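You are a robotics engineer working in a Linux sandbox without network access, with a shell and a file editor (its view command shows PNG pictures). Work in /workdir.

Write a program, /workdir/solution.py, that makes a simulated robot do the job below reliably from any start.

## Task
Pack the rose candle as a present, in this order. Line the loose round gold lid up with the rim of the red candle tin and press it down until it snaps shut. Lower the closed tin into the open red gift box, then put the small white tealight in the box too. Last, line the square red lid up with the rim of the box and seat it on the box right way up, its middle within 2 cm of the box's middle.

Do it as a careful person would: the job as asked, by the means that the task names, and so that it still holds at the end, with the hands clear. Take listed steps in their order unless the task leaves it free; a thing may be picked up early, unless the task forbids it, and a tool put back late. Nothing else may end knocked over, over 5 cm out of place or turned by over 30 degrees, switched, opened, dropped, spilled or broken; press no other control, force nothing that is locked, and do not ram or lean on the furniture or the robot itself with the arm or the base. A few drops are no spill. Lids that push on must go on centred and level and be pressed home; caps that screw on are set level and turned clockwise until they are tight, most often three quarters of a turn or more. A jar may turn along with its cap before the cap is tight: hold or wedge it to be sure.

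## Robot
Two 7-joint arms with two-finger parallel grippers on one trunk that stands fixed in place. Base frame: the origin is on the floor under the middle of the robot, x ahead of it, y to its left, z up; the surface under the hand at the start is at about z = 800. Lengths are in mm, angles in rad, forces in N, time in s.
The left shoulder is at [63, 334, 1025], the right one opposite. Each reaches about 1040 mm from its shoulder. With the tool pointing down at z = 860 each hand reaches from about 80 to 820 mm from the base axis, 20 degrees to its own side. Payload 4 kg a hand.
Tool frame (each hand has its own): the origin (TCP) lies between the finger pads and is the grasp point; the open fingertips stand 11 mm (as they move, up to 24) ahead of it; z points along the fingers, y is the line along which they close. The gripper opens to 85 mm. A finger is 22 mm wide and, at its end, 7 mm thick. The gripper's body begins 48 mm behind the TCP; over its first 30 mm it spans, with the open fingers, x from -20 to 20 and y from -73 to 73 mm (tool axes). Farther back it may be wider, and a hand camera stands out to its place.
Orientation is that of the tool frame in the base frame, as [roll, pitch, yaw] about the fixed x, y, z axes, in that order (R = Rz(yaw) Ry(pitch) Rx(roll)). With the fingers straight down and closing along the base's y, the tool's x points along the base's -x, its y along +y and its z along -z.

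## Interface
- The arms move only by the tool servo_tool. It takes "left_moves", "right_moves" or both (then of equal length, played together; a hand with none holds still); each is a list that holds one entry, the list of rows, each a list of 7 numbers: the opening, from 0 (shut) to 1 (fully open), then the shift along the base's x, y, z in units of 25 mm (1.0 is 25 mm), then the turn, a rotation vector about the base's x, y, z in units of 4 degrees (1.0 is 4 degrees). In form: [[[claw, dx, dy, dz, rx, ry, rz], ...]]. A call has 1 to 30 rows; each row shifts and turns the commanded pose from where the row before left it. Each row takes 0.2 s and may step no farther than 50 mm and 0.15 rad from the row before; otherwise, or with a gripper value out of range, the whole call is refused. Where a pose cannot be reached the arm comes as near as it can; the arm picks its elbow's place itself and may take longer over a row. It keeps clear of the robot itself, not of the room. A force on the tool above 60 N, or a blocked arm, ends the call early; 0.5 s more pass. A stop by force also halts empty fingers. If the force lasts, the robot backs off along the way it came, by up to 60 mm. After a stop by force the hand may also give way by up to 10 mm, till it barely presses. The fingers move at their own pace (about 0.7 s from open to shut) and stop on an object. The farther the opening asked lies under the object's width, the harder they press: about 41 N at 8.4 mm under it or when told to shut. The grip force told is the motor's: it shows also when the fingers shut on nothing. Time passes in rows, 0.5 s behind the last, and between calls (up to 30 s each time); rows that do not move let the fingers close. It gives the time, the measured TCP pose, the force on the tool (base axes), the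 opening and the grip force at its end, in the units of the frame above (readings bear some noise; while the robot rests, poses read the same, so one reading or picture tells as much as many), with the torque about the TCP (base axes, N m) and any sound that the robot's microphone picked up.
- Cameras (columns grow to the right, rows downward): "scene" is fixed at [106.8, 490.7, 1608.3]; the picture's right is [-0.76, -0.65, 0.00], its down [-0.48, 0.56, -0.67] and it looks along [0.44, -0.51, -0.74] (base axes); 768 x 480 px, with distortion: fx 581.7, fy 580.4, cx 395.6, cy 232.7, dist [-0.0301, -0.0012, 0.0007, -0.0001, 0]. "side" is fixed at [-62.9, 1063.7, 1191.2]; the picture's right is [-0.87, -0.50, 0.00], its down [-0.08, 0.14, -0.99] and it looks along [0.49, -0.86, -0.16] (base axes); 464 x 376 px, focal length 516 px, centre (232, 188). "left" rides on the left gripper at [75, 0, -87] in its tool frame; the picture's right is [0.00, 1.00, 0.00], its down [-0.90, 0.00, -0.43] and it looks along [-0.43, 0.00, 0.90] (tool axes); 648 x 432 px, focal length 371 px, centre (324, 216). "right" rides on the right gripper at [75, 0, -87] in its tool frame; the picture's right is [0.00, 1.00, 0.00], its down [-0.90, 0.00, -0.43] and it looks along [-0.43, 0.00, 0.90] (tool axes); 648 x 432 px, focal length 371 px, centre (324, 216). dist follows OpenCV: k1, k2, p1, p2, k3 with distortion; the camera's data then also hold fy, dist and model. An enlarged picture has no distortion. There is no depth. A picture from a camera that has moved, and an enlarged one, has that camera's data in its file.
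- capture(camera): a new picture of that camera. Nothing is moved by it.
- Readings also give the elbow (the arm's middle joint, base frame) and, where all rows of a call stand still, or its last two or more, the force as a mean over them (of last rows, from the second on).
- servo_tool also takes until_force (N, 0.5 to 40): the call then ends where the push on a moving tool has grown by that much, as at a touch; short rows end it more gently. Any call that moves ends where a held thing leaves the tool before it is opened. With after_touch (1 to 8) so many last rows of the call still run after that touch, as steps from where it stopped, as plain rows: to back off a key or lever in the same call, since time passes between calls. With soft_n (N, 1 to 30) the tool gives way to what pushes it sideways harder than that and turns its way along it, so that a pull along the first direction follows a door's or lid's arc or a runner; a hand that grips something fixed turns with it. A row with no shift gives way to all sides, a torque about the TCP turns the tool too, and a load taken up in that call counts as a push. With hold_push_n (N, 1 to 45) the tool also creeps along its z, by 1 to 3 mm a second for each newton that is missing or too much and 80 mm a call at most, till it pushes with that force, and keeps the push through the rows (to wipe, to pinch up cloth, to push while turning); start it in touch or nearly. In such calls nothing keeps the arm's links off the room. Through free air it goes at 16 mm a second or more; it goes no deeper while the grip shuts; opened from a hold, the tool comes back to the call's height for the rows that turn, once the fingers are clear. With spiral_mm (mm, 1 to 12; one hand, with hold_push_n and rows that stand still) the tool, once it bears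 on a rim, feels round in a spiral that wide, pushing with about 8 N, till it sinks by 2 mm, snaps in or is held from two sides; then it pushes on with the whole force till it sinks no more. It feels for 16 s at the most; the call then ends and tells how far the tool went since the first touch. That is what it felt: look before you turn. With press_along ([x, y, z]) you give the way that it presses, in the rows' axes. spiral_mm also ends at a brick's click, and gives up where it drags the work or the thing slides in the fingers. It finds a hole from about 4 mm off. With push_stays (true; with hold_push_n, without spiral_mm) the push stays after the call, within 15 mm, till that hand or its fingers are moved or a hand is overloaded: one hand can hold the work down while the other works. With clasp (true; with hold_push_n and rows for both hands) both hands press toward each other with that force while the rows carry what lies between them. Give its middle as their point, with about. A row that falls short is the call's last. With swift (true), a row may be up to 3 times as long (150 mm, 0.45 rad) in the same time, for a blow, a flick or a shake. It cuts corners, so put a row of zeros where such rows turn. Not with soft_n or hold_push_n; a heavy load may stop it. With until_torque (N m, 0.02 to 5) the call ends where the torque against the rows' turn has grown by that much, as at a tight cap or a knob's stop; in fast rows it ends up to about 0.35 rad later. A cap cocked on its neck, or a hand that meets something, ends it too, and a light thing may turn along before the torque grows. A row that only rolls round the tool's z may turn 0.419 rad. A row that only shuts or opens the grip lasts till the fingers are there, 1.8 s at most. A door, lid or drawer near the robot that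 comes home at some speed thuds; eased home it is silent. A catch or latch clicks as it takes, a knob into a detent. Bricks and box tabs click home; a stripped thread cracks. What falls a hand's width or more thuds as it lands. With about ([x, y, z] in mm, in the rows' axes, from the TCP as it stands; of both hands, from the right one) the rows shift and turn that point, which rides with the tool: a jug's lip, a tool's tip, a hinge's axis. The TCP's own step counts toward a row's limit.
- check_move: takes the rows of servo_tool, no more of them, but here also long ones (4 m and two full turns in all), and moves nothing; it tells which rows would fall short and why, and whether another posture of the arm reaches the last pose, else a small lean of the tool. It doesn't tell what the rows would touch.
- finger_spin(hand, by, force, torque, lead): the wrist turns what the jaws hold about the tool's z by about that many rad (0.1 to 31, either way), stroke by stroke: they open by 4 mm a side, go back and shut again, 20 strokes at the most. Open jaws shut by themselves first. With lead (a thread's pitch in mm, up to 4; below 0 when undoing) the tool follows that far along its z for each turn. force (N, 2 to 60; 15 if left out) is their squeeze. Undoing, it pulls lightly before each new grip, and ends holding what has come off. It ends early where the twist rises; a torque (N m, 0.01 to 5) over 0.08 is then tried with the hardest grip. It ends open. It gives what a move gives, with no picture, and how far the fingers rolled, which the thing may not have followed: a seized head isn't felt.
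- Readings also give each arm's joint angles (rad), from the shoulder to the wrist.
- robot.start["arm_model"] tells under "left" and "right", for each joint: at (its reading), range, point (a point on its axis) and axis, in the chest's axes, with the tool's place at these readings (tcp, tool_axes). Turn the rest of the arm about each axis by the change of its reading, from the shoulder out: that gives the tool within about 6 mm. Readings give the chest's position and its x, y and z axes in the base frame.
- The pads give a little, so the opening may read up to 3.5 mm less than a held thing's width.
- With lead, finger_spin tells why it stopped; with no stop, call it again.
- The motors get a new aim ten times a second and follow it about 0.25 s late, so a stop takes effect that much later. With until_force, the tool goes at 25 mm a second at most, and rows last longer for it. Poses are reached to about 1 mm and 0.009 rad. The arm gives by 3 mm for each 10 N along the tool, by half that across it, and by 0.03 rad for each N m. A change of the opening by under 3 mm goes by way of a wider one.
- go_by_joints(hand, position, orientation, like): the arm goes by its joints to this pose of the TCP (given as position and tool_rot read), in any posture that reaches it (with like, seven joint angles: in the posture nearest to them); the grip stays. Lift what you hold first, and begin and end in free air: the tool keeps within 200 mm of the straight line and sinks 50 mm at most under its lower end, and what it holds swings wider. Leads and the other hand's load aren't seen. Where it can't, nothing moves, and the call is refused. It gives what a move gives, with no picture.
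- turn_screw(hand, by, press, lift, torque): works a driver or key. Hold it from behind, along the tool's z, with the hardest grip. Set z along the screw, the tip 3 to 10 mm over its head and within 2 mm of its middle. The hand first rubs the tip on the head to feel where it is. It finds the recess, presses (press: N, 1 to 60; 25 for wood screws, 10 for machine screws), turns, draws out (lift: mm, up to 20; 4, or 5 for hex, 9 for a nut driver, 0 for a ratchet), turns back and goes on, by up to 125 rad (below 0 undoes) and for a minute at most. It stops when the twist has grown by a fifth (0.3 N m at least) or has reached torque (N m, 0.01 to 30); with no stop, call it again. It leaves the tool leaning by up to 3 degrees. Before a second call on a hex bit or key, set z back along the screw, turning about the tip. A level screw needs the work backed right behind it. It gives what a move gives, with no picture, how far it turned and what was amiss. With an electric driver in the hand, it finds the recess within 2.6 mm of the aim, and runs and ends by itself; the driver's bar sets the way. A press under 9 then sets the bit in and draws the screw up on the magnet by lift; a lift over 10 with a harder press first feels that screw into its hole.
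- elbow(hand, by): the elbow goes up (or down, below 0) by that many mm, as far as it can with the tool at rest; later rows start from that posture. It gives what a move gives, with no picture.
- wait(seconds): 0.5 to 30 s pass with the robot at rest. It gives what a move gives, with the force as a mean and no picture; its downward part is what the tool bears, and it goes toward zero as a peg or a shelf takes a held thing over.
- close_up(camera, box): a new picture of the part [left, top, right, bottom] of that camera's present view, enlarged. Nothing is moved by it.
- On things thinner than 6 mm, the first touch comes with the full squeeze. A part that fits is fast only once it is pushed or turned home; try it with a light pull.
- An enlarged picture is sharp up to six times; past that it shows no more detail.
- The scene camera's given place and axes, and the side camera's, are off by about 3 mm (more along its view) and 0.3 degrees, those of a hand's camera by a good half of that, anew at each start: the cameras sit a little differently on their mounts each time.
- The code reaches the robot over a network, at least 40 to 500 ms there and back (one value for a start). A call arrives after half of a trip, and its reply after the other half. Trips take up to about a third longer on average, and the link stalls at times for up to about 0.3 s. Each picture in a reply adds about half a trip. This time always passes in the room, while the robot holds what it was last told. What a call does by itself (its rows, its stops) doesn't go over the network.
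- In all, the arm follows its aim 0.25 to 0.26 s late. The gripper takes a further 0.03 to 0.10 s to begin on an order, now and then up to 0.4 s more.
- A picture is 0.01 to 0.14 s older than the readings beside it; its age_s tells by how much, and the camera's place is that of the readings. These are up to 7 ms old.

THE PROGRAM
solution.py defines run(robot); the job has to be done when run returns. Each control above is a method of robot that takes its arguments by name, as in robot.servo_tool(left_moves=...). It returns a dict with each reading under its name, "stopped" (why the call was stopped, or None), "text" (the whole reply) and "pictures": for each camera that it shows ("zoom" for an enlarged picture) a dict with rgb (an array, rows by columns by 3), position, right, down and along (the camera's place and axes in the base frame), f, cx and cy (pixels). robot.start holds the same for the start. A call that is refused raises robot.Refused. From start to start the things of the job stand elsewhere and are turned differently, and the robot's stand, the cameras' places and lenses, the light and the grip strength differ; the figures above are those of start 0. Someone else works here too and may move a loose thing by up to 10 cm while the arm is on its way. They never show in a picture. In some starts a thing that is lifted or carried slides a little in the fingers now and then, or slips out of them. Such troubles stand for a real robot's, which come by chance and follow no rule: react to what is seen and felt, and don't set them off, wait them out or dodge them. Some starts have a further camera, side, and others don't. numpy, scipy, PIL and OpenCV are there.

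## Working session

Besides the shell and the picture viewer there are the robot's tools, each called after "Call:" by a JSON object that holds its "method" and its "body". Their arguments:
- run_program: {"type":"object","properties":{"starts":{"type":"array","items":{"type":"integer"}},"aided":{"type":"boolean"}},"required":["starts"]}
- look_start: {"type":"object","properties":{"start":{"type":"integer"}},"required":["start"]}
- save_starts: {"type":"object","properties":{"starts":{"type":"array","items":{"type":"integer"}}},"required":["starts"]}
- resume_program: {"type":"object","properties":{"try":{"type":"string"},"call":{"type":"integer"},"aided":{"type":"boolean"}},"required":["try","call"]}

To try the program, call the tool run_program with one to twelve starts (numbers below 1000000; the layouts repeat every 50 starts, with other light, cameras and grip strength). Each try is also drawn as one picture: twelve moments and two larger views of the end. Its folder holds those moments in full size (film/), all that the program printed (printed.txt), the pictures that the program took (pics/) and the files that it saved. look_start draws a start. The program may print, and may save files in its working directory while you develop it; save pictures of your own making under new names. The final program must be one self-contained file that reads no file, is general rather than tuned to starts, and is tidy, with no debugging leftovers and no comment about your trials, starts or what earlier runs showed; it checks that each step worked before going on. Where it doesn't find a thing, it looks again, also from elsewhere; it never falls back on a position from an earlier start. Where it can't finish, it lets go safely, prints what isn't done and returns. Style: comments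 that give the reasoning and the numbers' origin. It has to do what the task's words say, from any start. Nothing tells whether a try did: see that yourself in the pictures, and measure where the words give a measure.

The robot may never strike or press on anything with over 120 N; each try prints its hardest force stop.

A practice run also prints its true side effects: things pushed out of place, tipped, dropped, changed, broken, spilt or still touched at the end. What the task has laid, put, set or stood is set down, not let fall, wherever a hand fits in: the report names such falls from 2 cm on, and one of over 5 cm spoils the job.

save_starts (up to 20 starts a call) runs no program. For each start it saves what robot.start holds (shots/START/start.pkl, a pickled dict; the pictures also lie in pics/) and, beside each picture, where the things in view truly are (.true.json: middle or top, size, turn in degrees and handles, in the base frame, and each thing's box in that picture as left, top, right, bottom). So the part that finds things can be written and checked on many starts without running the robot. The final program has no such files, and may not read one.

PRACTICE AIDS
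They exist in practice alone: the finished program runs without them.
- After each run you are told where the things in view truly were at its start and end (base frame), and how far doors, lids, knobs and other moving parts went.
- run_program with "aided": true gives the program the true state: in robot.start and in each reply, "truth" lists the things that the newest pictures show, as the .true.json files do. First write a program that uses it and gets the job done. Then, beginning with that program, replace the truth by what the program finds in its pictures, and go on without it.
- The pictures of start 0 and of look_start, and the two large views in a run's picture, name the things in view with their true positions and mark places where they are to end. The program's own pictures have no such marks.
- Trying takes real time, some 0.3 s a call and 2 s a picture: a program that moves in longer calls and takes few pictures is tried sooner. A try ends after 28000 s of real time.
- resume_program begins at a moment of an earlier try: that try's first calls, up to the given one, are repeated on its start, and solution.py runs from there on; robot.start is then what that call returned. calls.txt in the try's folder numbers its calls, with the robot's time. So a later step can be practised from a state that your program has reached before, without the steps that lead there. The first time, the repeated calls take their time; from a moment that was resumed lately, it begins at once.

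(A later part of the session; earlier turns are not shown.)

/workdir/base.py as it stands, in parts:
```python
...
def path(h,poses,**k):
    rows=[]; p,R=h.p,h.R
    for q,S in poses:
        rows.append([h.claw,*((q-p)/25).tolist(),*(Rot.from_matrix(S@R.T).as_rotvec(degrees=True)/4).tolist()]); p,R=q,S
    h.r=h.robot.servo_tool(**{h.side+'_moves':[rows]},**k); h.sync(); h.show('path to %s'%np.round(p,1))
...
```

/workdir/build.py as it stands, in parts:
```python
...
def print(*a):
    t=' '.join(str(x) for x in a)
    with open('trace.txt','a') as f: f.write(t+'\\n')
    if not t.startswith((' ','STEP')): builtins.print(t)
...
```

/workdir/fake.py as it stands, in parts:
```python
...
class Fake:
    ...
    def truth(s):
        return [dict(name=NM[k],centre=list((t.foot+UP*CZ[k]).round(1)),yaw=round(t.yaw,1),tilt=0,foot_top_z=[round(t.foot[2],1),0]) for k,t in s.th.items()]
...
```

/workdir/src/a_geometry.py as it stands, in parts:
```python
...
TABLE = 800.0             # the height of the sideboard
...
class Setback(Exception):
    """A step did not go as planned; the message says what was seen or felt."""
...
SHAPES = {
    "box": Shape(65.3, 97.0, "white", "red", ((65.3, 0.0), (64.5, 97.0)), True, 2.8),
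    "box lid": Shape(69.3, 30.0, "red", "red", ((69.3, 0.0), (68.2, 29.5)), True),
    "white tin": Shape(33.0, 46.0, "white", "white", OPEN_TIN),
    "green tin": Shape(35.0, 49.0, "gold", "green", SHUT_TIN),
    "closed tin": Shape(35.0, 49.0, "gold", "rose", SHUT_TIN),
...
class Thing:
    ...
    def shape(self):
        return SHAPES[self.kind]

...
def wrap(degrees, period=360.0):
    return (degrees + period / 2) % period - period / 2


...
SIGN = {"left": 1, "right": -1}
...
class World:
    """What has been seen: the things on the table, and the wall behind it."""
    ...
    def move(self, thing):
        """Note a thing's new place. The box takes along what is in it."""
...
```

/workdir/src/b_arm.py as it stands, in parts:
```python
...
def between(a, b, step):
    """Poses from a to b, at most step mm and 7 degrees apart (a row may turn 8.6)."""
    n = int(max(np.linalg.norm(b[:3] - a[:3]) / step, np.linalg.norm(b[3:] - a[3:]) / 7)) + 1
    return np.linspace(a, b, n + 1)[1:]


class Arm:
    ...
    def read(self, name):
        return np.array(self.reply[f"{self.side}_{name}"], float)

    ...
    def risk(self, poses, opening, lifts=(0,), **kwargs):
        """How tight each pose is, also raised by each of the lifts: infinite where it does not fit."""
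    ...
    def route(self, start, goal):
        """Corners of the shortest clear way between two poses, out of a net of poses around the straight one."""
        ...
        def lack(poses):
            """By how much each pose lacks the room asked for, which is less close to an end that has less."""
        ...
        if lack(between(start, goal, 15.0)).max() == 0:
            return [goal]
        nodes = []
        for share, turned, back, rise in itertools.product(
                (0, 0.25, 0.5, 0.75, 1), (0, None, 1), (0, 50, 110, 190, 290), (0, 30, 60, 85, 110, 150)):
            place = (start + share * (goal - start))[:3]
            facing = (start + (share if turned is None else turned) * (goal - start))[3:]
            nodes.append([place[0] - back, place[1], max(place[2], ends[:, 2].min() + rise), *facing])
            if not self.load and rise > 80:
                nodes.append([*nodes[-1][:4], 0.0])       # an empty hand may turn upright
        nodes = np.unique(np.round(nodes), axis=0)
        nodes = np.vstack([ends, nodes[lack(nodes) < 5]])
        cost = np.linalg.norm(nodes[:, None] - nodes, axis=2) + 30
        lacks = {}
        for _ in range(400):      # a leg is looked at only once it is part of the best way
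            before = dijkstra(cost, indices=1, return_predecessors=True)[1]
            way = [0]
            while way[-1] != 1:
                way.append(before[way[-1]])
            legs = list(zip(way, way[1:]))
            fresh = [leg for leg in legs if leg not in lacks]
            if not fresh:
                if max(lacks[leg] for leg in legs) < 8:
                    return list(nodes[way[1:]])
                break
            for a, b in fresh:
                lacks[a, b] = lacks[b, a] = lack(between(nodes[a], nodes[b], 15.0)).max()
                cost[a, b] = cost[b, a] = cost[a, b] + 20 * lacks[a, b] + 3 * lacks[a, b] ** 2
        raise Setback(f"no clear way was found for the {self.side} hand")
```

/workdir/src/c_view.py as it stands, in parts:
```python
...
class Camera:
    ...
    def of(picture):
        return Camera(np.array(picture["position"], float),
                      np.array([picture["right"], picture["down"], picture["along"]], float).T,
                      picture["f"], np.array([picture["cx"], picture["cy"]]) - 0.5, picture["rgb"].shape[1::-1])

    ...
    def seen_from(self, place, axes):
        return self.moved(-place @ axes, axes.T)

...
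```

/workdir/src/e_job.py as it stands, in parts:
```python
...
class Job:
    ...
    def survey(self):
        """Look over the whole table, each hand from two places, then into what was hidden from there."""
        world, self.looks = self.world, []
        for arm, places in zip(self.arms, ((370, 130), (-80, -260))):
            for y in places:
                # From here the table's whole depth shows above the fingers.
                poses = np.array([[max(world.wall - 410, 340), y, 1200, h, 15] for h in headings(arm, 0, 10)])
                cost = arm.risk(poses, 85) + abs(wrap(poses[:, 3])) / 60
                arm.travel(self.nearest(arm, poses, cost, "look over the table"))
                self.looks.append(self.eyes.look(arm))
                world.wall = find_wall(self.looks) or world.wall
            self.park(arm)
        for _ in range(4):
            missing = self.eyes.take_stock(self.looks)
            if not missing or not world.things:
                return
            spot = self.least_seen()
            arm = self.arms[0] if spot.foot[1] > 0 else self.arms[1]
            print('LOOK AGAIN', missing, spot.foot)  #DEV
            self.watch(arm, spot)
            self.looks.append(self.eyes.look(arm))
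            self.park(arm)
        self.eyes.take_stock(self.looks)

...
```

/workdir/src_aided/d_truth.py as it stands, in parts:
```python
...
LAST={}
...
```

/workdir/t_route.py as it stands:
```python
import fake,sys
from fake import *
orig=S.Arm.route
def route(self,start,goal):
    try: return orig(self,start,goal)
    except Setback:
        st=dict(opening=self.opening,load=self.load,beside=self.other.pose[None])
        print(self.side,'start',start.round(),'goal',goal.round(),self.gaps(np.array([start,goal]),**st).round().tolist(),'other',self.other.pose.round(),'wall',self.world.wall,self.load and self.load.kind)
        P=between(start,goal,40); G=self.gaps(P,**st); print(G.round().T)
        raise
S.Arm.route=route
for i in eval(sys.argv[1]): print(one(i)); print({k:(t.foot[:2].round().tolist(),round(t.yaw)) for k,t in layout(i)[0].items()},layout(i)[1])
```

```bash
cd /workdir && cat fake.py; cat src/d_truth.py; cat truth.py; ls shots
```

```text
"""Kinematic stand-in for the robot: exercises planning and logic only."""
import pickle,sys,time,os,traceback
import numpy as np
import solution as S
from solution import *
from truth import truth
from builtins import print
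NM={'tin':'rose tin candle','box':'gift box','tealight':'tealight','box lid':'box lid','white tin':'vanilla tin candle','green tin':'sage tin candle','gold lid':'tin lid'}
CZ={'tin':23,'box':48,'tealight':8.4,'box lid':26,'white tin':23,'green tin':23,'gold lid':5.3}
def layout(i):
    T=truth(i%20); off=T['off']; th={}
    for k,n in NM.items():
        if n in T: th[k]=Thing(k,np.array([*T[n]['centre'][:2],800.]),T[n]['yaw'])
    if i>=20:
        rng=np.random.default_rng(i); wall=800+off[0]
        for k in('box','box lid','tin','tealight'): th.pop(k)
        for k,(x0,x1,y0,y1) in {'box':(85,300,-140,0),'box lid':(100,260,-345,-215),'tin':(38,365,50,450),'tealight':(25,290,-160,230)}.items():
            while True:
                t=Thing(k,np.array([380+off[0]+rng.uniform(x0,x1),off[1]+rng.uniform(y0,y1),800]),rng.uniform(-180,180))
                if k=='tin' and t.foot[1]>340+off[1] and t.foot[0]<590+off[0]: continue
                if all(o.distance(t.outline(5)).min()>16 and np.linalg.norm(o.foot-t.foot)>o.shape.half+t.shape.half for o in th.values()) and t.foot[0]<790: break
            th[k]=t
    return th,800+off[0]
class Fake:
    class Refused(Exception): pass
    def __init__(s,i):
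        s.start=pickle.load(open(f'shots/{i%20}/start.pkl','rb')); s.th,s.wall=layout(i); s.t=0; s.calls=0
        s.st={}; s.closed=False; s.low=[100,100,100]
        for d in SIGN:
            a=Arm(s,d,None); s.st[d]=dict(p=a.frame[0],R=a.frame[1],h=a.pose[3],op=85.,held=None,q7=s.start[d+'_joint angles'][6])
        s.start['truth']=s.truth()
    def truth(s):
        return [dict(name=NM[k],centre=list((t.foot+UP*CZ[k]).round(1)),yaw=round(t.yaw,1),tilt=0,foot_top_z=[round(t.foot[2],1),0]) for k,t in s.th.items()]
    def reply(s,**k):
        r=dict(stopped=None,time=s.t,text='')
        for d,a in s.st.items():
            r.update({d+'_position':list(a['p']),d+'_tool_rot':list(Rotation.from_matrix(a['R']).as_euler('xyz')),d+'_opening':a['op'],d+'_force':[0,0,a.get('F',0)-(1.5 if a['held'] and s.closed and a['held'][0]=='gold lid' else 0)],d+'_joint angles':[0]*6+[a['q7']]})
        r.update(k); return r
    def wait(s,seconds): return s.reply()
    def capture(s,camera):
        pic=dict(s.start['pictures'][camera]); pic['rgb']=pic['rgb'][:1,:1]
        return dict(pictures={camera:pic},truth=s.truth())
    def near(s,k,p,d): return np.hypot(*(s.th[k].foot-p)[:2])<d
    def support(s,k,foot,tilted):
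        if k=='gold lid' and s.closed: return 38+(803 if s.near('box',foot,45) else 800)
        if k=='gold lid' and s.near('tin',foot,15): return 846 if tilted else 839.5
        if k=='tealight' and s.near('tin',foot,30): return s.th['tin'].foot[2]+49
        if k=='box lid' and s.near('box',foot,20): return 897 if tilted else 870.5
        return 800
    def servo_tool(s,left_moves=None,right_moves=None,**o):
        d='left' if left_moves else 'right'; rows=(left_moves or right_moves)[0]; a=s.st[d]; s.calls+=1; a['F']=0
        assert 1<=len(rows)<=30
        if 'hold_push_n' in o:
            if not s.closed and s.near('tin',a['p'],25) and s.near('tin',s.th['gold lid'].foot,5):
                s.closed=True; s.th['gold lid']=replace(s.th['gold lid'],foot=s.th['tin'].foot+UP*38); return s.reply(heard='snap')
            return s.reply()
        for row in rows:
            assert np.linalg.norm(row[1:4])*25<=50 and np.radians(np.linalg.norm(row[4:])*4)<=.15 and 0<=row[0]<=1,row
            s.t+=.2; a['p']=a['p']+np.array(row[1:4])*25; a['R']=Rotation.from_rotvec(np.array(row[4:])*4,degrees=True).as_matrix()@a['R']
            R=a['R']; a['h']+=wrap(np.degrees(np.arctan2(-R[0,1],R[1,1]))-a['h'])
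            pose=np.array([[*a['p'],a['h'],np.degrees(np.arctan2(R[:,2]@ahead(a['h']),-R[2,2]))]])
            _,_,roll,room=posture(d,pose); a['q7']=np.radians(180-roll[0])
            want=row[0]*85
            if a['held'] and want>a['op']+1: a['held']=None
            if not a['held']:
                for k,w,z in (('gold lid',70,5),('tealight',38,9),('box lid',18,40)):
                    t=s.th[k]
                    if want<w<=a['op'] and np.linalg.norm(t.foot+UP*z-a['p']-R[:,2]*(fingertip(w)-7))<12:
                        a['held']=(k,(t.foot-a['p'])@R,R.T@turn(UP,t.yaw)); a['op']=w
                if not a['held']: a['op']=want
            if a['held']:
                k,f,A=a['held']; W=R@A; foot=a['p']+R@f; z=s.support(k,foot,W[2,2]<.9995); hit=foot[2]<z and 'until_force' in o and row[3]<0 and not np.any(np.abs(row[4:])>1e-3)
                if hit: a['p']=a['p']+UP*(z-foot[2]); foot[2]=z
                s.th[k]=Thing(k,foot,np.degrees(np.arctan2(W[1,0],W[0,0])))
                if k=='gold lid' and s.closed: s.th['tin']=Thing('tin',foot-UP*38)
                if k=='gold lid' and not s.closed and foot[2]<843 and s.near('tin',foot,15): s.th['tin']=Thing('tin',np.array([*foot[:2],800]))
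                if k=='box lid' and foot[2]<890 and s.near('box',foot,15): s.th['box']=replace(s.th['box'],foot=np.array([*foot[:2],800]))
                if hit: return s.reply(stopped='touch as was asked')
            elif 'until_force' in o and a['op']<1 and s.near('gold lid',a['p'],30):
                low=a['p'][2]+24.2*R[2,2]-11*abs(R[2,0]); z=s.th['gold lid'].top[2]
                if low<z: a['p']=a['p']+UP*(z-low); return s.reply(stopped='touch as was asked')
        return s.reply()
def one(i):
    S.LAST.clear(); log=[]; S.print=lambda *a:log.append(' '.join(map(str,a))); S.pickle=type('P',(),{'dump':staticmethod(lambda *a:0)}); S.open=lambda *a:None
    f=Fake(i); t0=time.time()
    try: S.run(f)
    except Exception: log.append(traceback.format_exc())
    open(f'/tmp/fake_{i}.txt','w').write('\n'.join(log))
    return i,round(time.time()-t0),round(f.t),[l for l in log if not l.startswith((' ','STEP'))]
if __name__=='__main__':
    from multiprocessing import Pool
    with Pool(2) as p:
        for r in p.imap(one,eval(sys.argv[1])):
            if r[3]!=['DONE'] or len(sys.argv)>2: print(*r,flush=True)
from c_view import *  #DEV
import pickle
NAMES={'rose tin candle':'tin','gift box':'box','tealight':'tealight','box lid':'box lid','vanilla tin candle':'white tin','sage tin candle':'green tin'}
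LAST={}
CZ={'tin':23,'box':48,'tealight':8.4,'box lid':26,'white tin':23,'green tin':23,'gold lid':5.3}
def parse_truth(truth):
    out={}
    sage=[t for t in truth if t['name']=='sage tin candle']
    for t in truth:
        k=NAMES.get(t['name'])
        if t['name']=='tin lid':
            g=sage[0]['centre'] if sage else LAST.get('green tin',{}).get('centre')
            k='gold lid' if (t['centre'][2]<830 or t['centre'][2]>846 or (g is not None and np.hypot(*(np.array(g)-t['centre'])[:2])>20)) else None
        if k: out[k]=t
    return out
class Eyes:
    def __init__(self, robot, world, arms):
        self.robot, self.world = robot, world
        self.mount = {a.side: Camera.of(robot.start["pictures"][a.side]).seen_from(*a.frame) for a in arms}
        self.handled=set(); self.arms=arms; self.n=0; self.closed=False
        self.note(robot.start['truth'],None)
        w=self.world.things
        self.world.wall=w['white tin'].foot[0]+290 if 'white tin' in w else w['gold lid'].foot[0]+360 if 'gold lid' in w else 800
    def note(self,truth,arm):
        held=[a.load.kind for a in self.arms if a.load]
        T=parse_truth(truth); self.handled|=set(held)
        g,t=T.get('gold lid') or LAST.get('gold lid'),T.get('tin') or LAST.get('tin')
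        self.closed=bool(g and t and 'gold lid' not in held and np.linalg.norm(np.array(g['centre'])-t['centre']-UP*21.5)<3.5) or 'closed tin' in held
        for k in (('tin','gold lid') if self.closed else ('closed tin',)): self.world.things.pop(k,None)
        for k,t in T.items():
            o=LAST.get(k)
            if o and k not in held and not (k in('tin','gold lid') and 'closed tin' in held) and (np.linalg.norm(np.array(o['centre'])-t['centre'])>1.5 or abs(wrap(o['yaw']-t['yaw']))>2):
                print('   MOVED' if k not in self.handled else '   changed',k,o['centre'],o['yaw'],'->',t['centre'],t['yaw'],'tilt',t['tilt'])
            LAST[k]=t
            if self.closed and k=='gold lid': continue
            kk='closed tin' if self.closed and k=='tin' else k
            if kk in held: continue
            self.world.things[kk]=Thing(kk,np.array([*t['centre'][:2],t['centre'][2]-CZ[k]],float),t['yaw'])
        return T
    def shot(self,arm,why):
        r=self.robot.capture(camera=arm.side)
        pic=r['pictures'][arm.side]
        rec=dict(why=why,side=arm.side,frame=arm.frame,opening=arm.opening,load=None if not arm.load else dict(vars(arm.load)),picture=pic,truth=r['truth'],
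                 other=dict(frame=arm.other.frame,opening=arm.other.opening,load=None if not arm.other.load else dict(vars(arm.other.load))),start={k:self.robot.start['pictures'][k] for k in('left','right')} if self.n==0 else None,
                 start_frames={s:(self.robot.start[s+'_position'],self.robot.start[s+'_tool_rot'],self.robot.start[s+'_opening']) for s in SIGN})
        pickle.dump(rec,open(f'look_{self.n:02d}.pkl','wb')); self.n+=1
        print('  look',self.n-1,why)
        return self.note(r['truth'],arm)
    def scan(self,arm): self.shot(arm,'scan')
    def find(self,arm,kind):
        T=self.shot(arm,'find '+kind)
        if ('tin' if kind=='closed tin' else kind) not in T:
            self.world.things.pop(kind,None); raise Setback(f'the {kind} is not in view')
        for a in self.arms:
            if a.load:
                t=T.get('tin' if a.load.kind=='closed tin' else a.load.kind)
                if t:
                    p,R=a.frame; c=np.array(t['centre'],float)-UP*{'gold lid':5.3,'closed tin':23,'tealight':8.4,'box lid':26}[a.load.kind]
                    f=(c-p)@R
                    print('   in hand: foot change',(f-a.load.foot).round(1),'tilt',t['tilt'],'twist',round(wrap(a.pose[3]-t['yaw'],180),1))
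                    a.load=replace(a.load,foot=f,twist=a.pose[3]-t['yaw'] if a.load.kind=='box lid' else a.load.twist)
                else: print('   in hand: not listed')
        return self.world[kind]
import json,glob,pickle
import numpy as np
REL={'vanilla tin candle':(510,130,823),'sage tin candle':(550,330,823),'tin lid':(440,230,805)}
def truth(s):
    s%=50
    T={}; off=None
    for f in sorted(glob.glob(f'shots/{s}/pics/*.true.json')):
        for t in json.load(open(f))['things']:
            if t['name']=='tin lid' and t['centre'][2]>820: continue
            T.setdefault(t['name'],t)
            if t['name'] in REL: off=np.array(t['centre'])-REL[t['name']]
    if off is None: off=np.array([0,100,0.]) if s==17 else None
    for n,p in REL.items(): T.setdefault(n,dict(name=n,centre=list(off+p),yaw=-90))
    T['off']=off
    return T
0
1
10
11
12
13
14
15
16
17
18
19
2
3
4
5
6
7
8
9
```

```bash
cd /workdir && python3 - <<'E'
import re
s=open('src/b_arm.py').read()
s=s.replace("""            if not self.load and rise > 80:
""","""            if not self.load and nodes[-1][2] > TABLE + 130:
""")
open('src/b_arm.py','w').write(s)
s=open('src/e_job.py').read()
s=s.replace("cost = arm.risk(poses, 85) + abs(wrap(poses[:, 3])) / 60","cost = arm.risk(poses, 85) + abs(poses[:, 3]) / 60")
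open('src/e_job.py','w').write(s)
s=open('fake.py').read()
s=s.replace("""def one(i):
    S.LAST.clear(); log=[]; S.print=lambda *a:log.append(' '.join(map(str,a))); S.pickle=type('P',(),{'dump':staticmethod(lambda *a:0)}); S.open=lambda *a:None
""","""class NoLook:
    def sees(s,p,o=()): return np.zeros(p.shape[:-1])
    def colour(s,n,p): return np.ones(p.shape[:-1])
class StubEyes:
    def __init__(s,robot,world,arms):
        s.r,s.world,s.arms=robot,world,arms; world.wall=robot.wall
        s.mount={a.side:Camera.of(robot.start['pictures'][a.side]).seen_from(*a.frame) for a in arms}; s.doubted=set()
    def look(s,arm): return NoLook()
    def true(s,k):
        th=s.r.th
        return replace(th['tin'],kind=k) if k=='closed tin' else th[k]
    def find(s,kind,*arms): s.world.move(s.true(kind)); return s.world[kind]
    def take_stock(s,looks):
        for k in SHAPES:
            if k not in (('tin','gold lid') if s.world.snapped else ('closed tin',)): s.world.things[k]=s.true(k)
        return []
S.Eyes=StubEyes; S.find_wall=lambda looks:None
def one(i):
    log=[]; S.print=lambda *a:log.append(' '.join(map(str,a)))
""")
s=s.replace("if r[3]!=['DONE']","if r[3]!=['The present is packed.']")
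s=s.replace("s.start['truth']=s.truth()\n","s.start['truth']=s.truth()\n        for d in SIGN: s.start[d+'_joint angles']=[0]*6+[s.start[d+'_joint angles'][6]]\n")
open('fake.py','w').write(s)
E
python3 build.py && export OMP_NUM_THREADS=1 && time python3 fake.py "range(20)" v
```

```text
0 16 109 ['SEATED [0. 0. 0.] [0. 0.] 0.0', 'The present is packed.']
1 13 111 ['SEATED [0. 0. 0.] [0. 0.] -0.0', 'The present is packed.']
2 15 116 ['SEATED [0. 0. 0.] [0. 0.] 0.0', 'The present is packed.']
3 13 107 ['SEATED [0. 0. 0.] [0. 0.] -0.0', 'The present is packed.']
4 12 108 ['SEATED [0. 0. 0.] [0. 0.] 0.0', 'The present is packed.']
5 18 111 ['SEATED [0. 0. 0.] [0. 0.] 0.0', 'The present is packed.']
6 16 110 ['SEATED [0. 0. 0.] [0. 0.] -0.0', 'The present is packed.']
7 12 118 ['SEATED [0. 0. 0.] [0. 0.] -0.0', 'The present is packed.']
8 17 114 ['SEATED [0. 0. 0.] [0. 0.] 0.0', 'The present is packed.']
9 12 113 ['SEATED [0. 0. 0.] [0. 0.] 0.0', 'The present is packed.']
10 19 122 ['SEATED [0. 0. 0.] [0. 0.] 0.0', 'The present is packed.']
11 17 120 ['SEATED [0. 0. 0.] [0. 0.] -0.0', 'The present is packed.']
12 19 120 ['SEATED [0. 0. 0.] [0. 0.] 0.0', 'The present is packed.']
13 29 132 ['Setback: no clear way was found for the left hand.', 'SEATED [0. 0. 0.] [0. 0.] 0.0', 'The present is packed.']
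14 15 106 ['SEATED [0. 0. 0.] [0. 0.] 0.0', 'The present is packed.']
15 16 106 ['SEATED [0. 0. 0.] [0. 0.] -0.0', 'The present is packed.']
16 17 113 ['SEATED [0. 0. 0.] [0. 0.] -0.0', 'The present is packed.']
17 17 116 ['SEATED [0. 0. 0.] [0. 0.] 0.0', 'The present is packed.']
18 15 119 ['SEATED [0. 0. 0.] [0. 0.] 0.0', 'The present is packed.']
19 20 122 ['SEATED [0. 0. 0.] [0. 0.] 0.0', 'The present is packed.']
real	2m54.186s
user	5m15.260s
sys	0m4.724s
```

Call:
{"method": "run_program", "body": {"starts": [3,11]}}

```text
start 3: the program ran to its end; ended at 250 s after 126 calls; force stops 0; side effects: none; picture: runs/014_start3/film.png
truly, at the start (base frame, mm): rose tin candle middle [640.0, 158.0, 823.0], turned 48.0 degrees; gift box middle [596.0, -103.0, 848.0], turned 32.0 degrees; tealight middle [497.0, 52.0, 808.0], turned -4.0 degrees; box lid middle [626.0, -323.0, 826.0], turned -91.0 degrees; vanilla tin candle middle [510.0, 130.0, 823.0], turned -90.0 degrees; tin lid middle [440.0, 230.0, 805.0], turned -90.0 degrees; jar candle middle [678.0, 210.0, 1405.0], turned -90.0 degrees; tin lid middle [550.0, 330.0, 844.0], turned -90.0 degrees; sage tin candle middle [550.0, 330.0, 823.0], turned -90.0 degrees; glass storage jar middle [678.0, 30.0, 1442.0], turned -90.0 degrees; pillar candle middle [678.0, 390.0, 1419.0], turned -90.0 degrees
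truly, at the end (base frame, mm): rose tin candle middle [617.0, -109.0, 827.0], turned 6.0 degrees; gift box middle [601.0, -104.0, 848.0], turned 32.0 degrees; tealight middle [613.0, -109.0, 862.0], turned -57.0 degrees; box lid middle [601.0, -104.0, 897.0], turned -58.0 degrees; taper candle middle [469.0, 490.0, 809.0], turned 5.0 degrees; taper candle middle [529.0, 490.0, 809.0], turned 5.0 degrees; tin lid middle [550.0, 330.0, 844.0], turned -90.0 degrees; sage tin candle middle [550.0, 330.0, 823.0], turned -90.0 degrees
truly, parts that move: top sideboard drawer slides from 0 (shut) to 308 (open) mm: 0 at the start, 0 to 0 on the way, 0 at the end; middle sideboard drawer slides from 0 (shut) to 308 (open) mm: 0 at the start, 0 to 0 on the way, 0 at the end
SEATED [ 0.5 -0.   0.4] [ 0.6 -0.9] 0.4
The present is packed.

start 11: the program ran to its end; ended at 316 s after 138 calls; force stops 0; side effects: none; picture: runs/014_start11/film.png
truly, at the start (base frame, mm): rose tin candle middle [734.0, 465.0, 823.0], turned 20.0 degrees; gift box middle [665.0, 66.0, 848.0], turned -118.0 degrees; tealight middle [450.0, 240.0, 808.0], turned -145.0 degrees; box lid middle [591.0, -184.0, 826.0], turned -15.0 degrees; tin lid middle [490.0, 330.0, 805.0], turned -90.0 degrees; tin lid middle [600.0, 430.0, 844.0], turned -90.0 degrees; vanilla tin candle middle [560.0, 230.0, 823.0], turned -90.0 degrees; sage tin candle middle [600.0, 430.0, 823.0], turned -90.0 degrees; taper candle middle [519.0, 590.0, 809.0], turned 5.0 degrees
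truly, at the end (base frame, mm): rose tin candle middle [694.0, 75.0, 827.0], turned -11.0 degrees; gift box middle [672.0, 69.0, 848.0], turned -118.0 degrees; tealight middle [691.0, 77.0, 862.0], turned 152.0 degrees; box lid middle [672.0, 69.0, 897.0], turned -28.0 degrees; taper candle middle [519.0, 590.0, 809.0], turned 5.0 degrees; tin lid middle [600.0, 430.0, 844.0], turned -90.0 degrees; taper candle middle [579.0, 590.0, 809.0], turned 5.0 degrees; sage tin candle middle [600.0, 430.0, 823.0], turned -90.0 degrees
truly, parts that move: top sideboard drawer slides from 0 (shut) to 308 (open) mm: 0 at the start, 0 to 0 on the way, 0 at the end; middle sideboard drawer slides from 0 (shut) to 308 (open) mm: 0 at the start, 0 to 0 on the way, 0 at the end
UNWOUND left [ 1.29   0.138  2.199  1.688 -0.112  1.536 -2.224] [-0.698 -0.042 -0.005  1.663  0.002  1.52  -2.447] None
SEATED [ 0.2 -1.4 -0.9] [-0.1 -0.4] -0.2
The present is packed.
```

```bash
cd /workdir && export OMP_NUM_THREADS=1 && python3 t_route.py "[13]"; grep -n -B6 -A3 Setback /tmp/fake_13.txt | cut -c1-150
```

```text
left start [792. 165. 902.  10.  17.] goal [771. 167. 906. 170. -17.] [[40.0, 63.0, 35.0], [46.0, 51.0, 62.0]] other [ 290. -520. 1120.  -75.   -0.] wall 900.0 None
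[[ 40.  40.  41.  41.  41.  42.  42.  42.  43.  43.  44.  44.  44.  44.  44.  44.  44.  44.  44.  44.  44.  45.  45.  46.]
 [ 55.  47.  39.  31.  23.  16.  10.   5.   1.  -2.  -4.  -4.  -3.  -0.   3.   9.  15.  22.  30.  34.  36.  40.  45.  51.]
 [ 25.  14.   3.  -6. -15. -23. -30. -35. -38. -40. -40. -38. -35. -30. -24. -16.  -8.   2.  12.  23.  33.  44.  53.  62.]]
(13, 29, 132, ['Setback: no clear way was found for the left hand.', 'SEATED [0. 0. 0.] [0. 0.] 0.0', 'The present is packed.'])
{'tin': ([783.0, 163.0], 162), 'box': ([633.0, -4.0], -160), 'tealight': ([540.0, 207.0], -97), 'box lid': ([668.0, -193.0], 10), 'white tin': ([610.0, 230.0], -90), 'green tin': ([650.0, 430.0], -90), 'gold lid': ([540.0, 330.0], -90)} 900.0
37-  press: proud 1.5
38-    l t39 [791.8 164.6 876.9  10.   17. ] err[0. 0. 0.] F[0, 0, 0] op0.0 q [0.  0.  0.  0.  0.  0.  2.6] {'hold_push_n': 40, 'press_along': [0, 0, 
39-    l t40 [791.8 164.6 901.9  10.   17. ] err[0. 0. 0.] F[0, 0, 0] op0.0 q [0.  0.  0.  0.  0.  0.  2.7]   
40-STEP put_tin_in_box
41-  plan closed tin left 0.64 [786. 164. 852. 170. -17.] [643.  -9. 855. 155. -17.]
42-    l t41 [791.8 164.6 901.9  10.   17. ] err[0. 0. 0.] F[0, 0, 0] op85.0 q [0.  0.  0.  0.  0.  0.  2.7]   
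43:Setback: no clear way was found for the left hand.
44-    l t42 [791.8 164.6 946.9  10.   17. ] err[0. 0. 0.] F[0, 0, 0] op85.0 q [0.  0.  0.  0.  0.  0.  2.7]   
45-    r t43 [ 290. -520. 1120.  -75.   -0.] err[0. 0. 0.] F[0, 0, 0] op85.0 q [0.  0.  0.  0.  0.  0.  2.5]   
46-    l t47 [ 290.  520. 1120.   75.    0.] err[0. 0. 0.] F[0, 0, 0] op85.0 q [0.  0.  0.  0.  0.  0.  2.5]   
```

View /workdir/runs/014_start3/film.png

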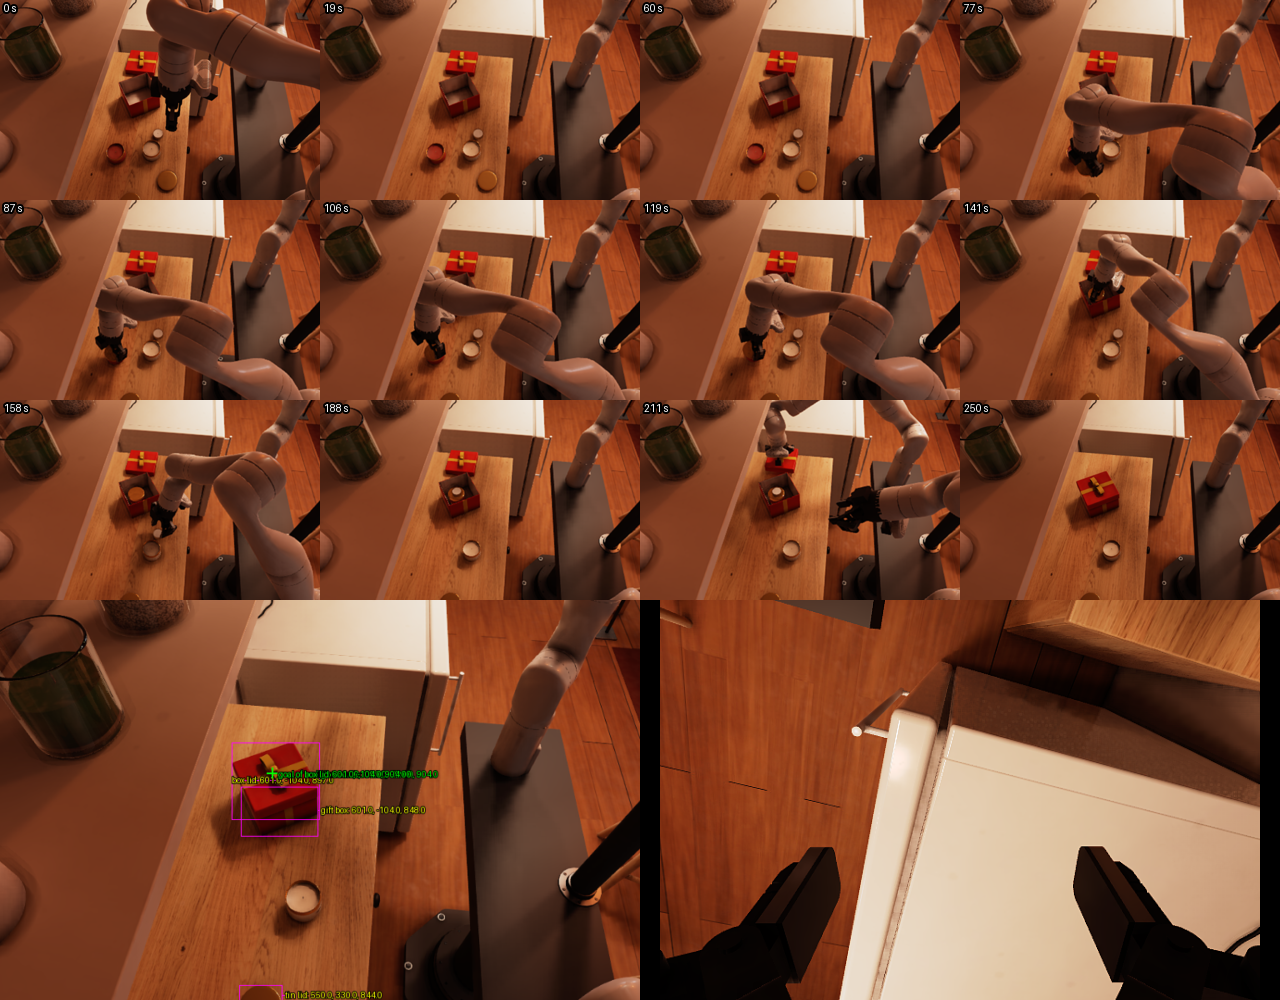

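```bash
cd /workdir && grep -v '^    ' runs/014_start3/trace.txt | cut -c1-170; grep -i snap runs/014_start3/trace.txt | cut -c1-250
```

```text
  calib left [ 0.  -1.4 -1.2] [0.69 0.8 ] 0.2
  calib right [ 0.1 -1.5  2.5] [0.76 0.81] 0.13
  view 0 left
  view 1 right
  wall 800.0 78.6
  view 2 left
  wall 798.0 61.9
  view 3 left
  wall 798.0 148.3
  view 4 right
  wall 798.0 211.2
  view 5 right
  wall 800.0 262.7
  locate box (array([ 595.4, -103.8,  800. ]), np.float64(32.3), array([0., 0.])) merit 1.16 old None moved None 
  locate box lid (array([ 625.5, -323.6,  800. ]), np.float64(89.1), array([0., 0.])) merit 1.04 old None moved None 
  locate white tin (array([510.5, 129.7, 800. ]), np.float64(0.0), array([0., 0.])) merit 0.76 old None moved None 
  locate green tin (array([549.9, 330.3, 800. ]), np.float64(0.0), array([0., 0.])) merit 0.83 old None moved None 
  locate tin (array([639.3, 157.3, 800. ]), np.float64(0.0), array([0., 0.])) merit 0.90 old None moved None 
  locate gold lid (array([439.1, 229.4, 800. ]), np.float64(0.0), array([0., 0.])) merit 0.98 old None moved None 
  locate tealight (array([496. ,  50.8, 800. ]), np.float64(0.0), array([0., 0.])) merit 1.23 old None moved None 
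STEP close_tin
  plan gold lid left 0.14 [439. 231. 819.  90.  10.] [641. 159. 858.  50.  10.]
  view 6 left
  locate gold lid (array([440.1, 230.1, 800. ]), np.float64(0.0), array([0., 0.])) merit 1.20 old ('1.20', array([0.85, 0.5 , 1.  ])) moved 1.2 
  view 7 left
  locate gold lid (array([440.1, 230.1, 800. ]), np.float64(0.0), array([0., 0.])) merit 1.16 old ('1.16', array([0.84, 0.48, 1.  ])) moved 0.0 
  view 8 left
  in hand gold lid foot change [-0.3  0.   0.2] lean 0.2 twist 0.0 tilt [-0.1 -0. ] sharp 0.49 suits 0.66
  locate tin (array([640.3, 157.5, 800. ]), np.float64(0.0), array([0., 0.])) merit 1.14 old ('1.14', array([0.77, 0.5 , 1.5 ])) moved 1.0 
  hook: met True low side under rim 6.9 of 5.5
  hook: sunk 6.8 moved [ 4.1  3.6 -6.8]
  view 9 left
  locate closed tin (array([644.3, 160.7, 800. ]), np.float64(41.8), array([0., 0.])) merit 1.04 old ('1.04', array([0.85, 0.44, 1.33])) moved 0.3 
  press: proud 1.1
STEP put_tin_in_box
  plan closed tin left 0.65 [642. 159. 852.  30.  17.] [ 607. -106.  855.  -13.   17.]
  view 10 left
  locate closed tin (array([645.3, 159.8, 800. ]), np.float64(41.8), array([0., 0.])) merit 1.14 old ('1.14', array([0.87, 0.47, 1.51])) moved 1.4 
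  view 11 left
  locate closed tin (array([644.9, 159.8, 800. ]), np.float64(41.8), array([0., 0.])) merit 1.18 old ('1.18', array([0.85, 0.48, 1.48])) moved 0.4 
  view 12 left
  in hand closed tin foot change [-0.8 -0.2 -0.2] lean -0.6 twist 0.0 tilt [-0.9 -0.4] sharp 0.55 suits 0.79
  locate box (array([ 595.5, -103.6,  800. ]), np.float64(32.4), array([0., 0.])) merit 0.76 old ('0.76', array([0.46, 0.5 , 0.54])) moved 0.1 
  set down: met True short 1.3
  view 13 left
  locate closed tin (array([ 611.4, -108. ,  803. ]), np.float64(-20.8), array([0., 0.])) merit 1.00 old ('1.00', array([0.62, 0.48, 1.39])) moved 0.8 
  view 14 left
  locate box (array([ 595.8, -103.2,  800. ]), np.float64(31.9), array([0., 0.])) merit 0.95 old ('0.95', array([0.54, 0.55, 0.96])) moved 0.5 
STEP put_tealight_in_box
  plan tealight left 0.23 [492.  47. 828.  40.  17.] [ 606. -107.  880.  -13.   17.]
  view 15 left
  locate tealight (array([497.2,  51.8, 800. ]), np.float64(0.0), array([0., 0.])) merit 0.99 old ('0.99', array([0.85, 0.42, 1.  ])) moved 1.5 
  view 16 left
  locate tealight (array([497.4,  52.4, 800. ]), np.float64(0.0), array([0., 0.])) merit 0.97 old ('0.97', array([0.85, 0.42, 1.  ])) moved 0.7 
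  view 17 left
  in hand tealight foot change [-2.3 -0.1  4.8] lean 1.0 twist 0.0 tilt [2.  0.2] sharp 0.46 suits 0.58
  locate box (array([ 595.8, -103.2,  800. ]), np.float64(31.9), array([0., 0.])) merit 0.92 old ('0.92', array([0.51, 0.48, 0.85])) moved 0.0 
  set down: met True short -2.7
  view 18 left
  locate tealight (array([ 609. , -108. ,  852.4]), np.float64(-21.3), array([ 1., -3.])) merit 1.10 old ('1.10', array([0.77, 0.48, 1.  ])) moved 4.3 
  view 19 left
  locate box (array([ 595.8, -103. ,  800. ]), np.float64(31.9), array([0., 0.])) merit 0.91 old ('0.91', array([0.49, 0.54, 0.88])) moved 0.2 
STEP put_lid_on_box
  plan box lid right 0.33 [ 625. -316.  859.  -83.   24.] [591. -97. 930. -50.  24.]
  view 20 right
  locate box lid (array([ 624.6, -323.9,  800. ]), np.float64(89.2), array([0., 0.])) merit 1.06 old ('1.06', array([0.75, 0.47, 1.42])) moved 1.0 
  view 21 right
  locate box lid (array([ 625.1, -324. ,  800. ]), np.float64(89.0), array([0., 0.])) merit 1.04 old ('1.04', array([0.69, 0.47, 0.98])) moved 0.5 
  view 22 left
  view 23 right
  in hand box lid foot change [ 0.9 -0.9 -0.3] lean -0.2 twist -0.3 tilt [ 0.3 -0.3] sharp 0.43 suits 0.73
  locate box (array([ 595.1, -103.5,  800. ]), np.float64(32.2), array([0., 0.])) merit 0.89 old ('0.89', array([0.61, 0.44, 1.09])) moved 0.9 
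  hook: met True low side under rim 11.3 of 10.2
  hook: sunk 26.4 moved [  5.6  -1.1 -26.4]
  view 24 left
  view 25 right
  locate box lid (array([ 600.3, -104.5,  870.9]), np.float64(-57.5), array([ 1., -1.])) merit 1.11 old ('1.11', array([0.76, 0.48, 1.96])) moved 0.6 
  view 26 left
  view 27 right
  locate box (array([ 599.8, -104.4,  800. ]), np.float64(32.1), array([0., 0.])) merit 0.66 old ('0.66', array([0.65, 0.35, 0.85])) moved 4.7 
SEATED [ 0.5 -0.   0.4] [ 0.6 -0.9] 0.4
The present is packed.
    l t101 [649.4 164.7 873.8  49.8  10.6] err[ 1.3 -0.5 -2.1] F[-6.3, 2.6, 22.7] op0.0 q [ 0.1  0.9 -0.5  1.2  0.6  1.2  1.6] {'hold_push_n': 40, 'press_along': [0, 0, -1]}  {'heard': 'snap'}
```

```bash
cd /workdir && export OMP_NUM_THREADS=1 && cat > t_r2.py <<'E'
import sys,time; sys.path.insert(0,'src')
import b_arm
from b_arm import *
np.set_printoptions(suppress=True,linewidth=200,precision=1)
class A(Arm):
    def __init__(s,side,w,p): s.side=side; s.world=w; s._p=np.array(p,float); s.load=None
    pose=property(lambda s:s._p); opening=85.0
w=World(); w.wall=900
for k,(p,y) in {'closed tin': ([783.0, 163.0], 162), 'box': ([633.0, -4.0], -160), 'tealight': ([540.0, 207.0], -97), 'box lid': ([668.0, -193.0], 10), 'white tin': ([610.0, 230.0], -90), 'green tin': ([650.0, 430.0], -90)}.items(): w.things[k]=Thing(k,np.array([*p,800.]),y)
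l=A('left',w,[792,165,902,10,17]); r=A('right',w,[290,-520,1120,-75,0]); l.other=r
goal=np.array([771,167,906,170,-17.])
n=[0]; d=b_arm.dijkstra
def dj(c,**k): n[0]+=1; n[1:]=[len(c)]; return d(c,**k)
b_arm.dijkstra=dj
t=time.time()
try: print(l.route(l.pose,goal))
except Setback as e: print(e)
print(n,time.time()-t)
E
python3 t_r2.py; cat runs/014_start3/calls.txt | tail -3; ls -la --time-style=full-iso runs/014_start3 runs/014_start11 | grep -E 'film.png|view_00'
```

```text
no clear way was found for the left hand
[400, 426] 13.785497188568115
124 244.5 s servo_tool
125 248.2 s servo_tool
126 250.2 s servo_tool
-rw-r--r--  1 agent agent 1322905 1970-01-01 00:00:00.000000000 +0000 film.png
-rw-r--r--  1 agent agent  841570 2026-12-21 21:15:36.444174644 +0000 view_00.pkl
-rw-r--r--  1 agent agent 1358379 1970-01-01 00:00:00.000000000 +0000 film.png
-rw-r--r--  1 agent agent  841570 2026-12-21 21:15:35.985775049 +0000 view_00.pkl
```

```bash
cd /workdir && export OMP_NUM_THREADS=1 && python3 - <<'E'
s=open('src/b_arm.py').read()
a=s.index("        cost = np.linalg.norm(nodes[:, None] - nodes, axis=2) + 30")
b=s.index('        raise Setback(f"no clear way')
s=s[:a]+'''        length = np.linalg.norm(nodes[:, None] - nodes, axis=2) + 30
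        fine = np.full(length.shape, np.nan)
        for tries in range(400):
            # A leg is checked only once it is part of the best way; the more have failed, the less
            # are long ones trusted.
            cost = length + np.where(np.isnan(fine), tries * (length / 130) ** 2, fine)
            before = dijkstra(cost, indices=1, return_predecessors=True)[1]
            way = [0]
            while way[-1] != 1:
                way.append(before[way[-1]])
            legs = list(zip(way, way[1:]))
            if all(fine[leg] < 1e6 for leg in legs):
                return list(nodes[way[1:]])
            for a, b in (leg for leg in legs if np.isnan(fine[leg])):
                worst = lack(between(nodes[a], nodes[b], 15.0)).max()
                fine[a, b] = fine[b, a] = 20 * worst + 3 * worst ** 2 if worst < 8 else 1e6
'''+s[b:]
open('src/b_arm.py','w').write(s)
E
python3 t_r2.py && python3 build.py && time python3 fake.py "range(13,50)"
```

```text
[array([737., 166., 932.,  50.,   8.]), array([726., 166., 905., 130.,  -8.]), array([771., 167., 906., 170., -17.])]
[66, 426] 2.9555044174194336
13 17 114 ['SEATED [0. 0. 0.] [0. 0.] 0.0', 'The present is packed.']
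14 16 108 ['SEATED [0. 0. 0.] [0. 0.] 0.0', 'The present is packed.']
15 14 107 ['SEATED [0. 0. 0.] [0. 0.] -0.0', 'The present is packed.']
16 13 114 ['SEATED [0. 0. 0.] [0. 0.] -0.0', 'The present is packed.']
17 12 116 ['SEATED [0. 0. 0.] [0. 0.] 0.0', 'The present is packed.']
18 15 121 ['SEATED [0. 0. 0.] [0. 0.] 0.0', 'The present is packed.']
19 13 122 ['SEATED [0. 0. 0.] [0. 0.] 0.0', 'The present is packed.']
20 10 111 ['SEATED [0. 0. 0.] [0. 0.] -0.0', 'The present is packed.']
21 16 115 ['SEATED [0. 0. 0.] [0. 0.] 0.0', 'The present is packed.']
22 14 112 ['SEATED [0. 0. 0.] [0. 0.] 0.0', 'The present is packed.']
23 15 112 ['SEATED [0. 0. 0.] [0. 0.] 0.0', 'The present is packed.']
24 14 113 ['SEATED [0. 0. 0.] [0. 0.] 0.0', 'The present is packed.']
25 16 110 ['SEATED [0. 0. 0.] [0. 0.] 0.0', 'The present is packed.']
26 15 111 ['SEATED [0. 0. 0.] [0. 0.] 0.0', 'The present is packed.']
27 14 122 ['SEATED [0. 0. 0.] [0. 0.] 0.0', 'The present is packed.']
28 14 123 ['SEATED [0. 0. 0.] [0. 0.] 0.0', 'The present is packed.']
29 9 107 ['SEATED [0. 0. 0.] [0. 0.] 0.0', 'The present is packed.']
30 16 115 ['SEATED [0. 0. 0.] [0. 0.] 0.0', 'The present is packed.']
31 11 120 ['SEATED [0. 0. 0.] [0. 0.] -0.0', 'The present is packed.']
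32 15 121 ['SEATED [0. 0. 0.] [0. 0.] 0.0', 'The present is packed.']
33 17 113 ['SEATED [0. 0. 0.] [0. 0.] -0.0', 'The present is packed.']
34 11 110 ['SEATED [0. 0. 0.] [0. 0.] 0.0', 'The present is packed.']
35 13 110 ['SEATED [0. 0. 0.] [0. 0.] -0.0', 'The present is packed.']
36 13 113 ['SEATED [0. 0. 0.] [0. 0.] -0.0', 'The present is packed.']
37 17 115 ['SEATED [0. 0. 0.] [0. 0.] 0.0', 'The present is packed.']
38 14 125 ['SEATED [0. 0. 0.] [0. 0.] -0.0', 'The present is packed.']
39 14 119 ['SEATED [0. 0. 0.] [0. 0.] 0.0', 'The present is packed.']
40 14 116 ['SEATED [0. 0. 0.] [0. 0.] 0.0', 'The present is packed.']
41 13 118 ['SEATED [0. 0. 0.] [0. 0.] 0.0', 'The present is packed.']
42 15 117 ['SEATED [0. 0. 0.] [0. 0.] 0.0', 'The present is packed.']
43 15 117 ['SEATED [0. 0. 0.] [0. 0.] -0.0', 'The present is packed.']
44 11 113 ['SEATED [0. 0. 0.] [0. 0.] 0.0', 'The present is packed.']
45 13 112 ['SEATED [0. 0. 0.] [0. 0.] 0.0', 'The present is packed.']
46 14 115 ['SEATED [0. 0. 0.] [0. 0.] 0.0', 'The present is packed.']
47 14 120 ['SEATED [0. 0. 0.] [0. 0.] 0.0', 'The present is packed.']
48 11 113 ['SEATED [0. 0. 0.] [0. 0.] -0.0', 'The present is packed.']
49 10 120 ['SEATED [0. 0. 0.] [0. 0.] 0.0', 'The present is packed.']
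real	4m21.029s
user	7m47.085s
sys	0m7.149s
```

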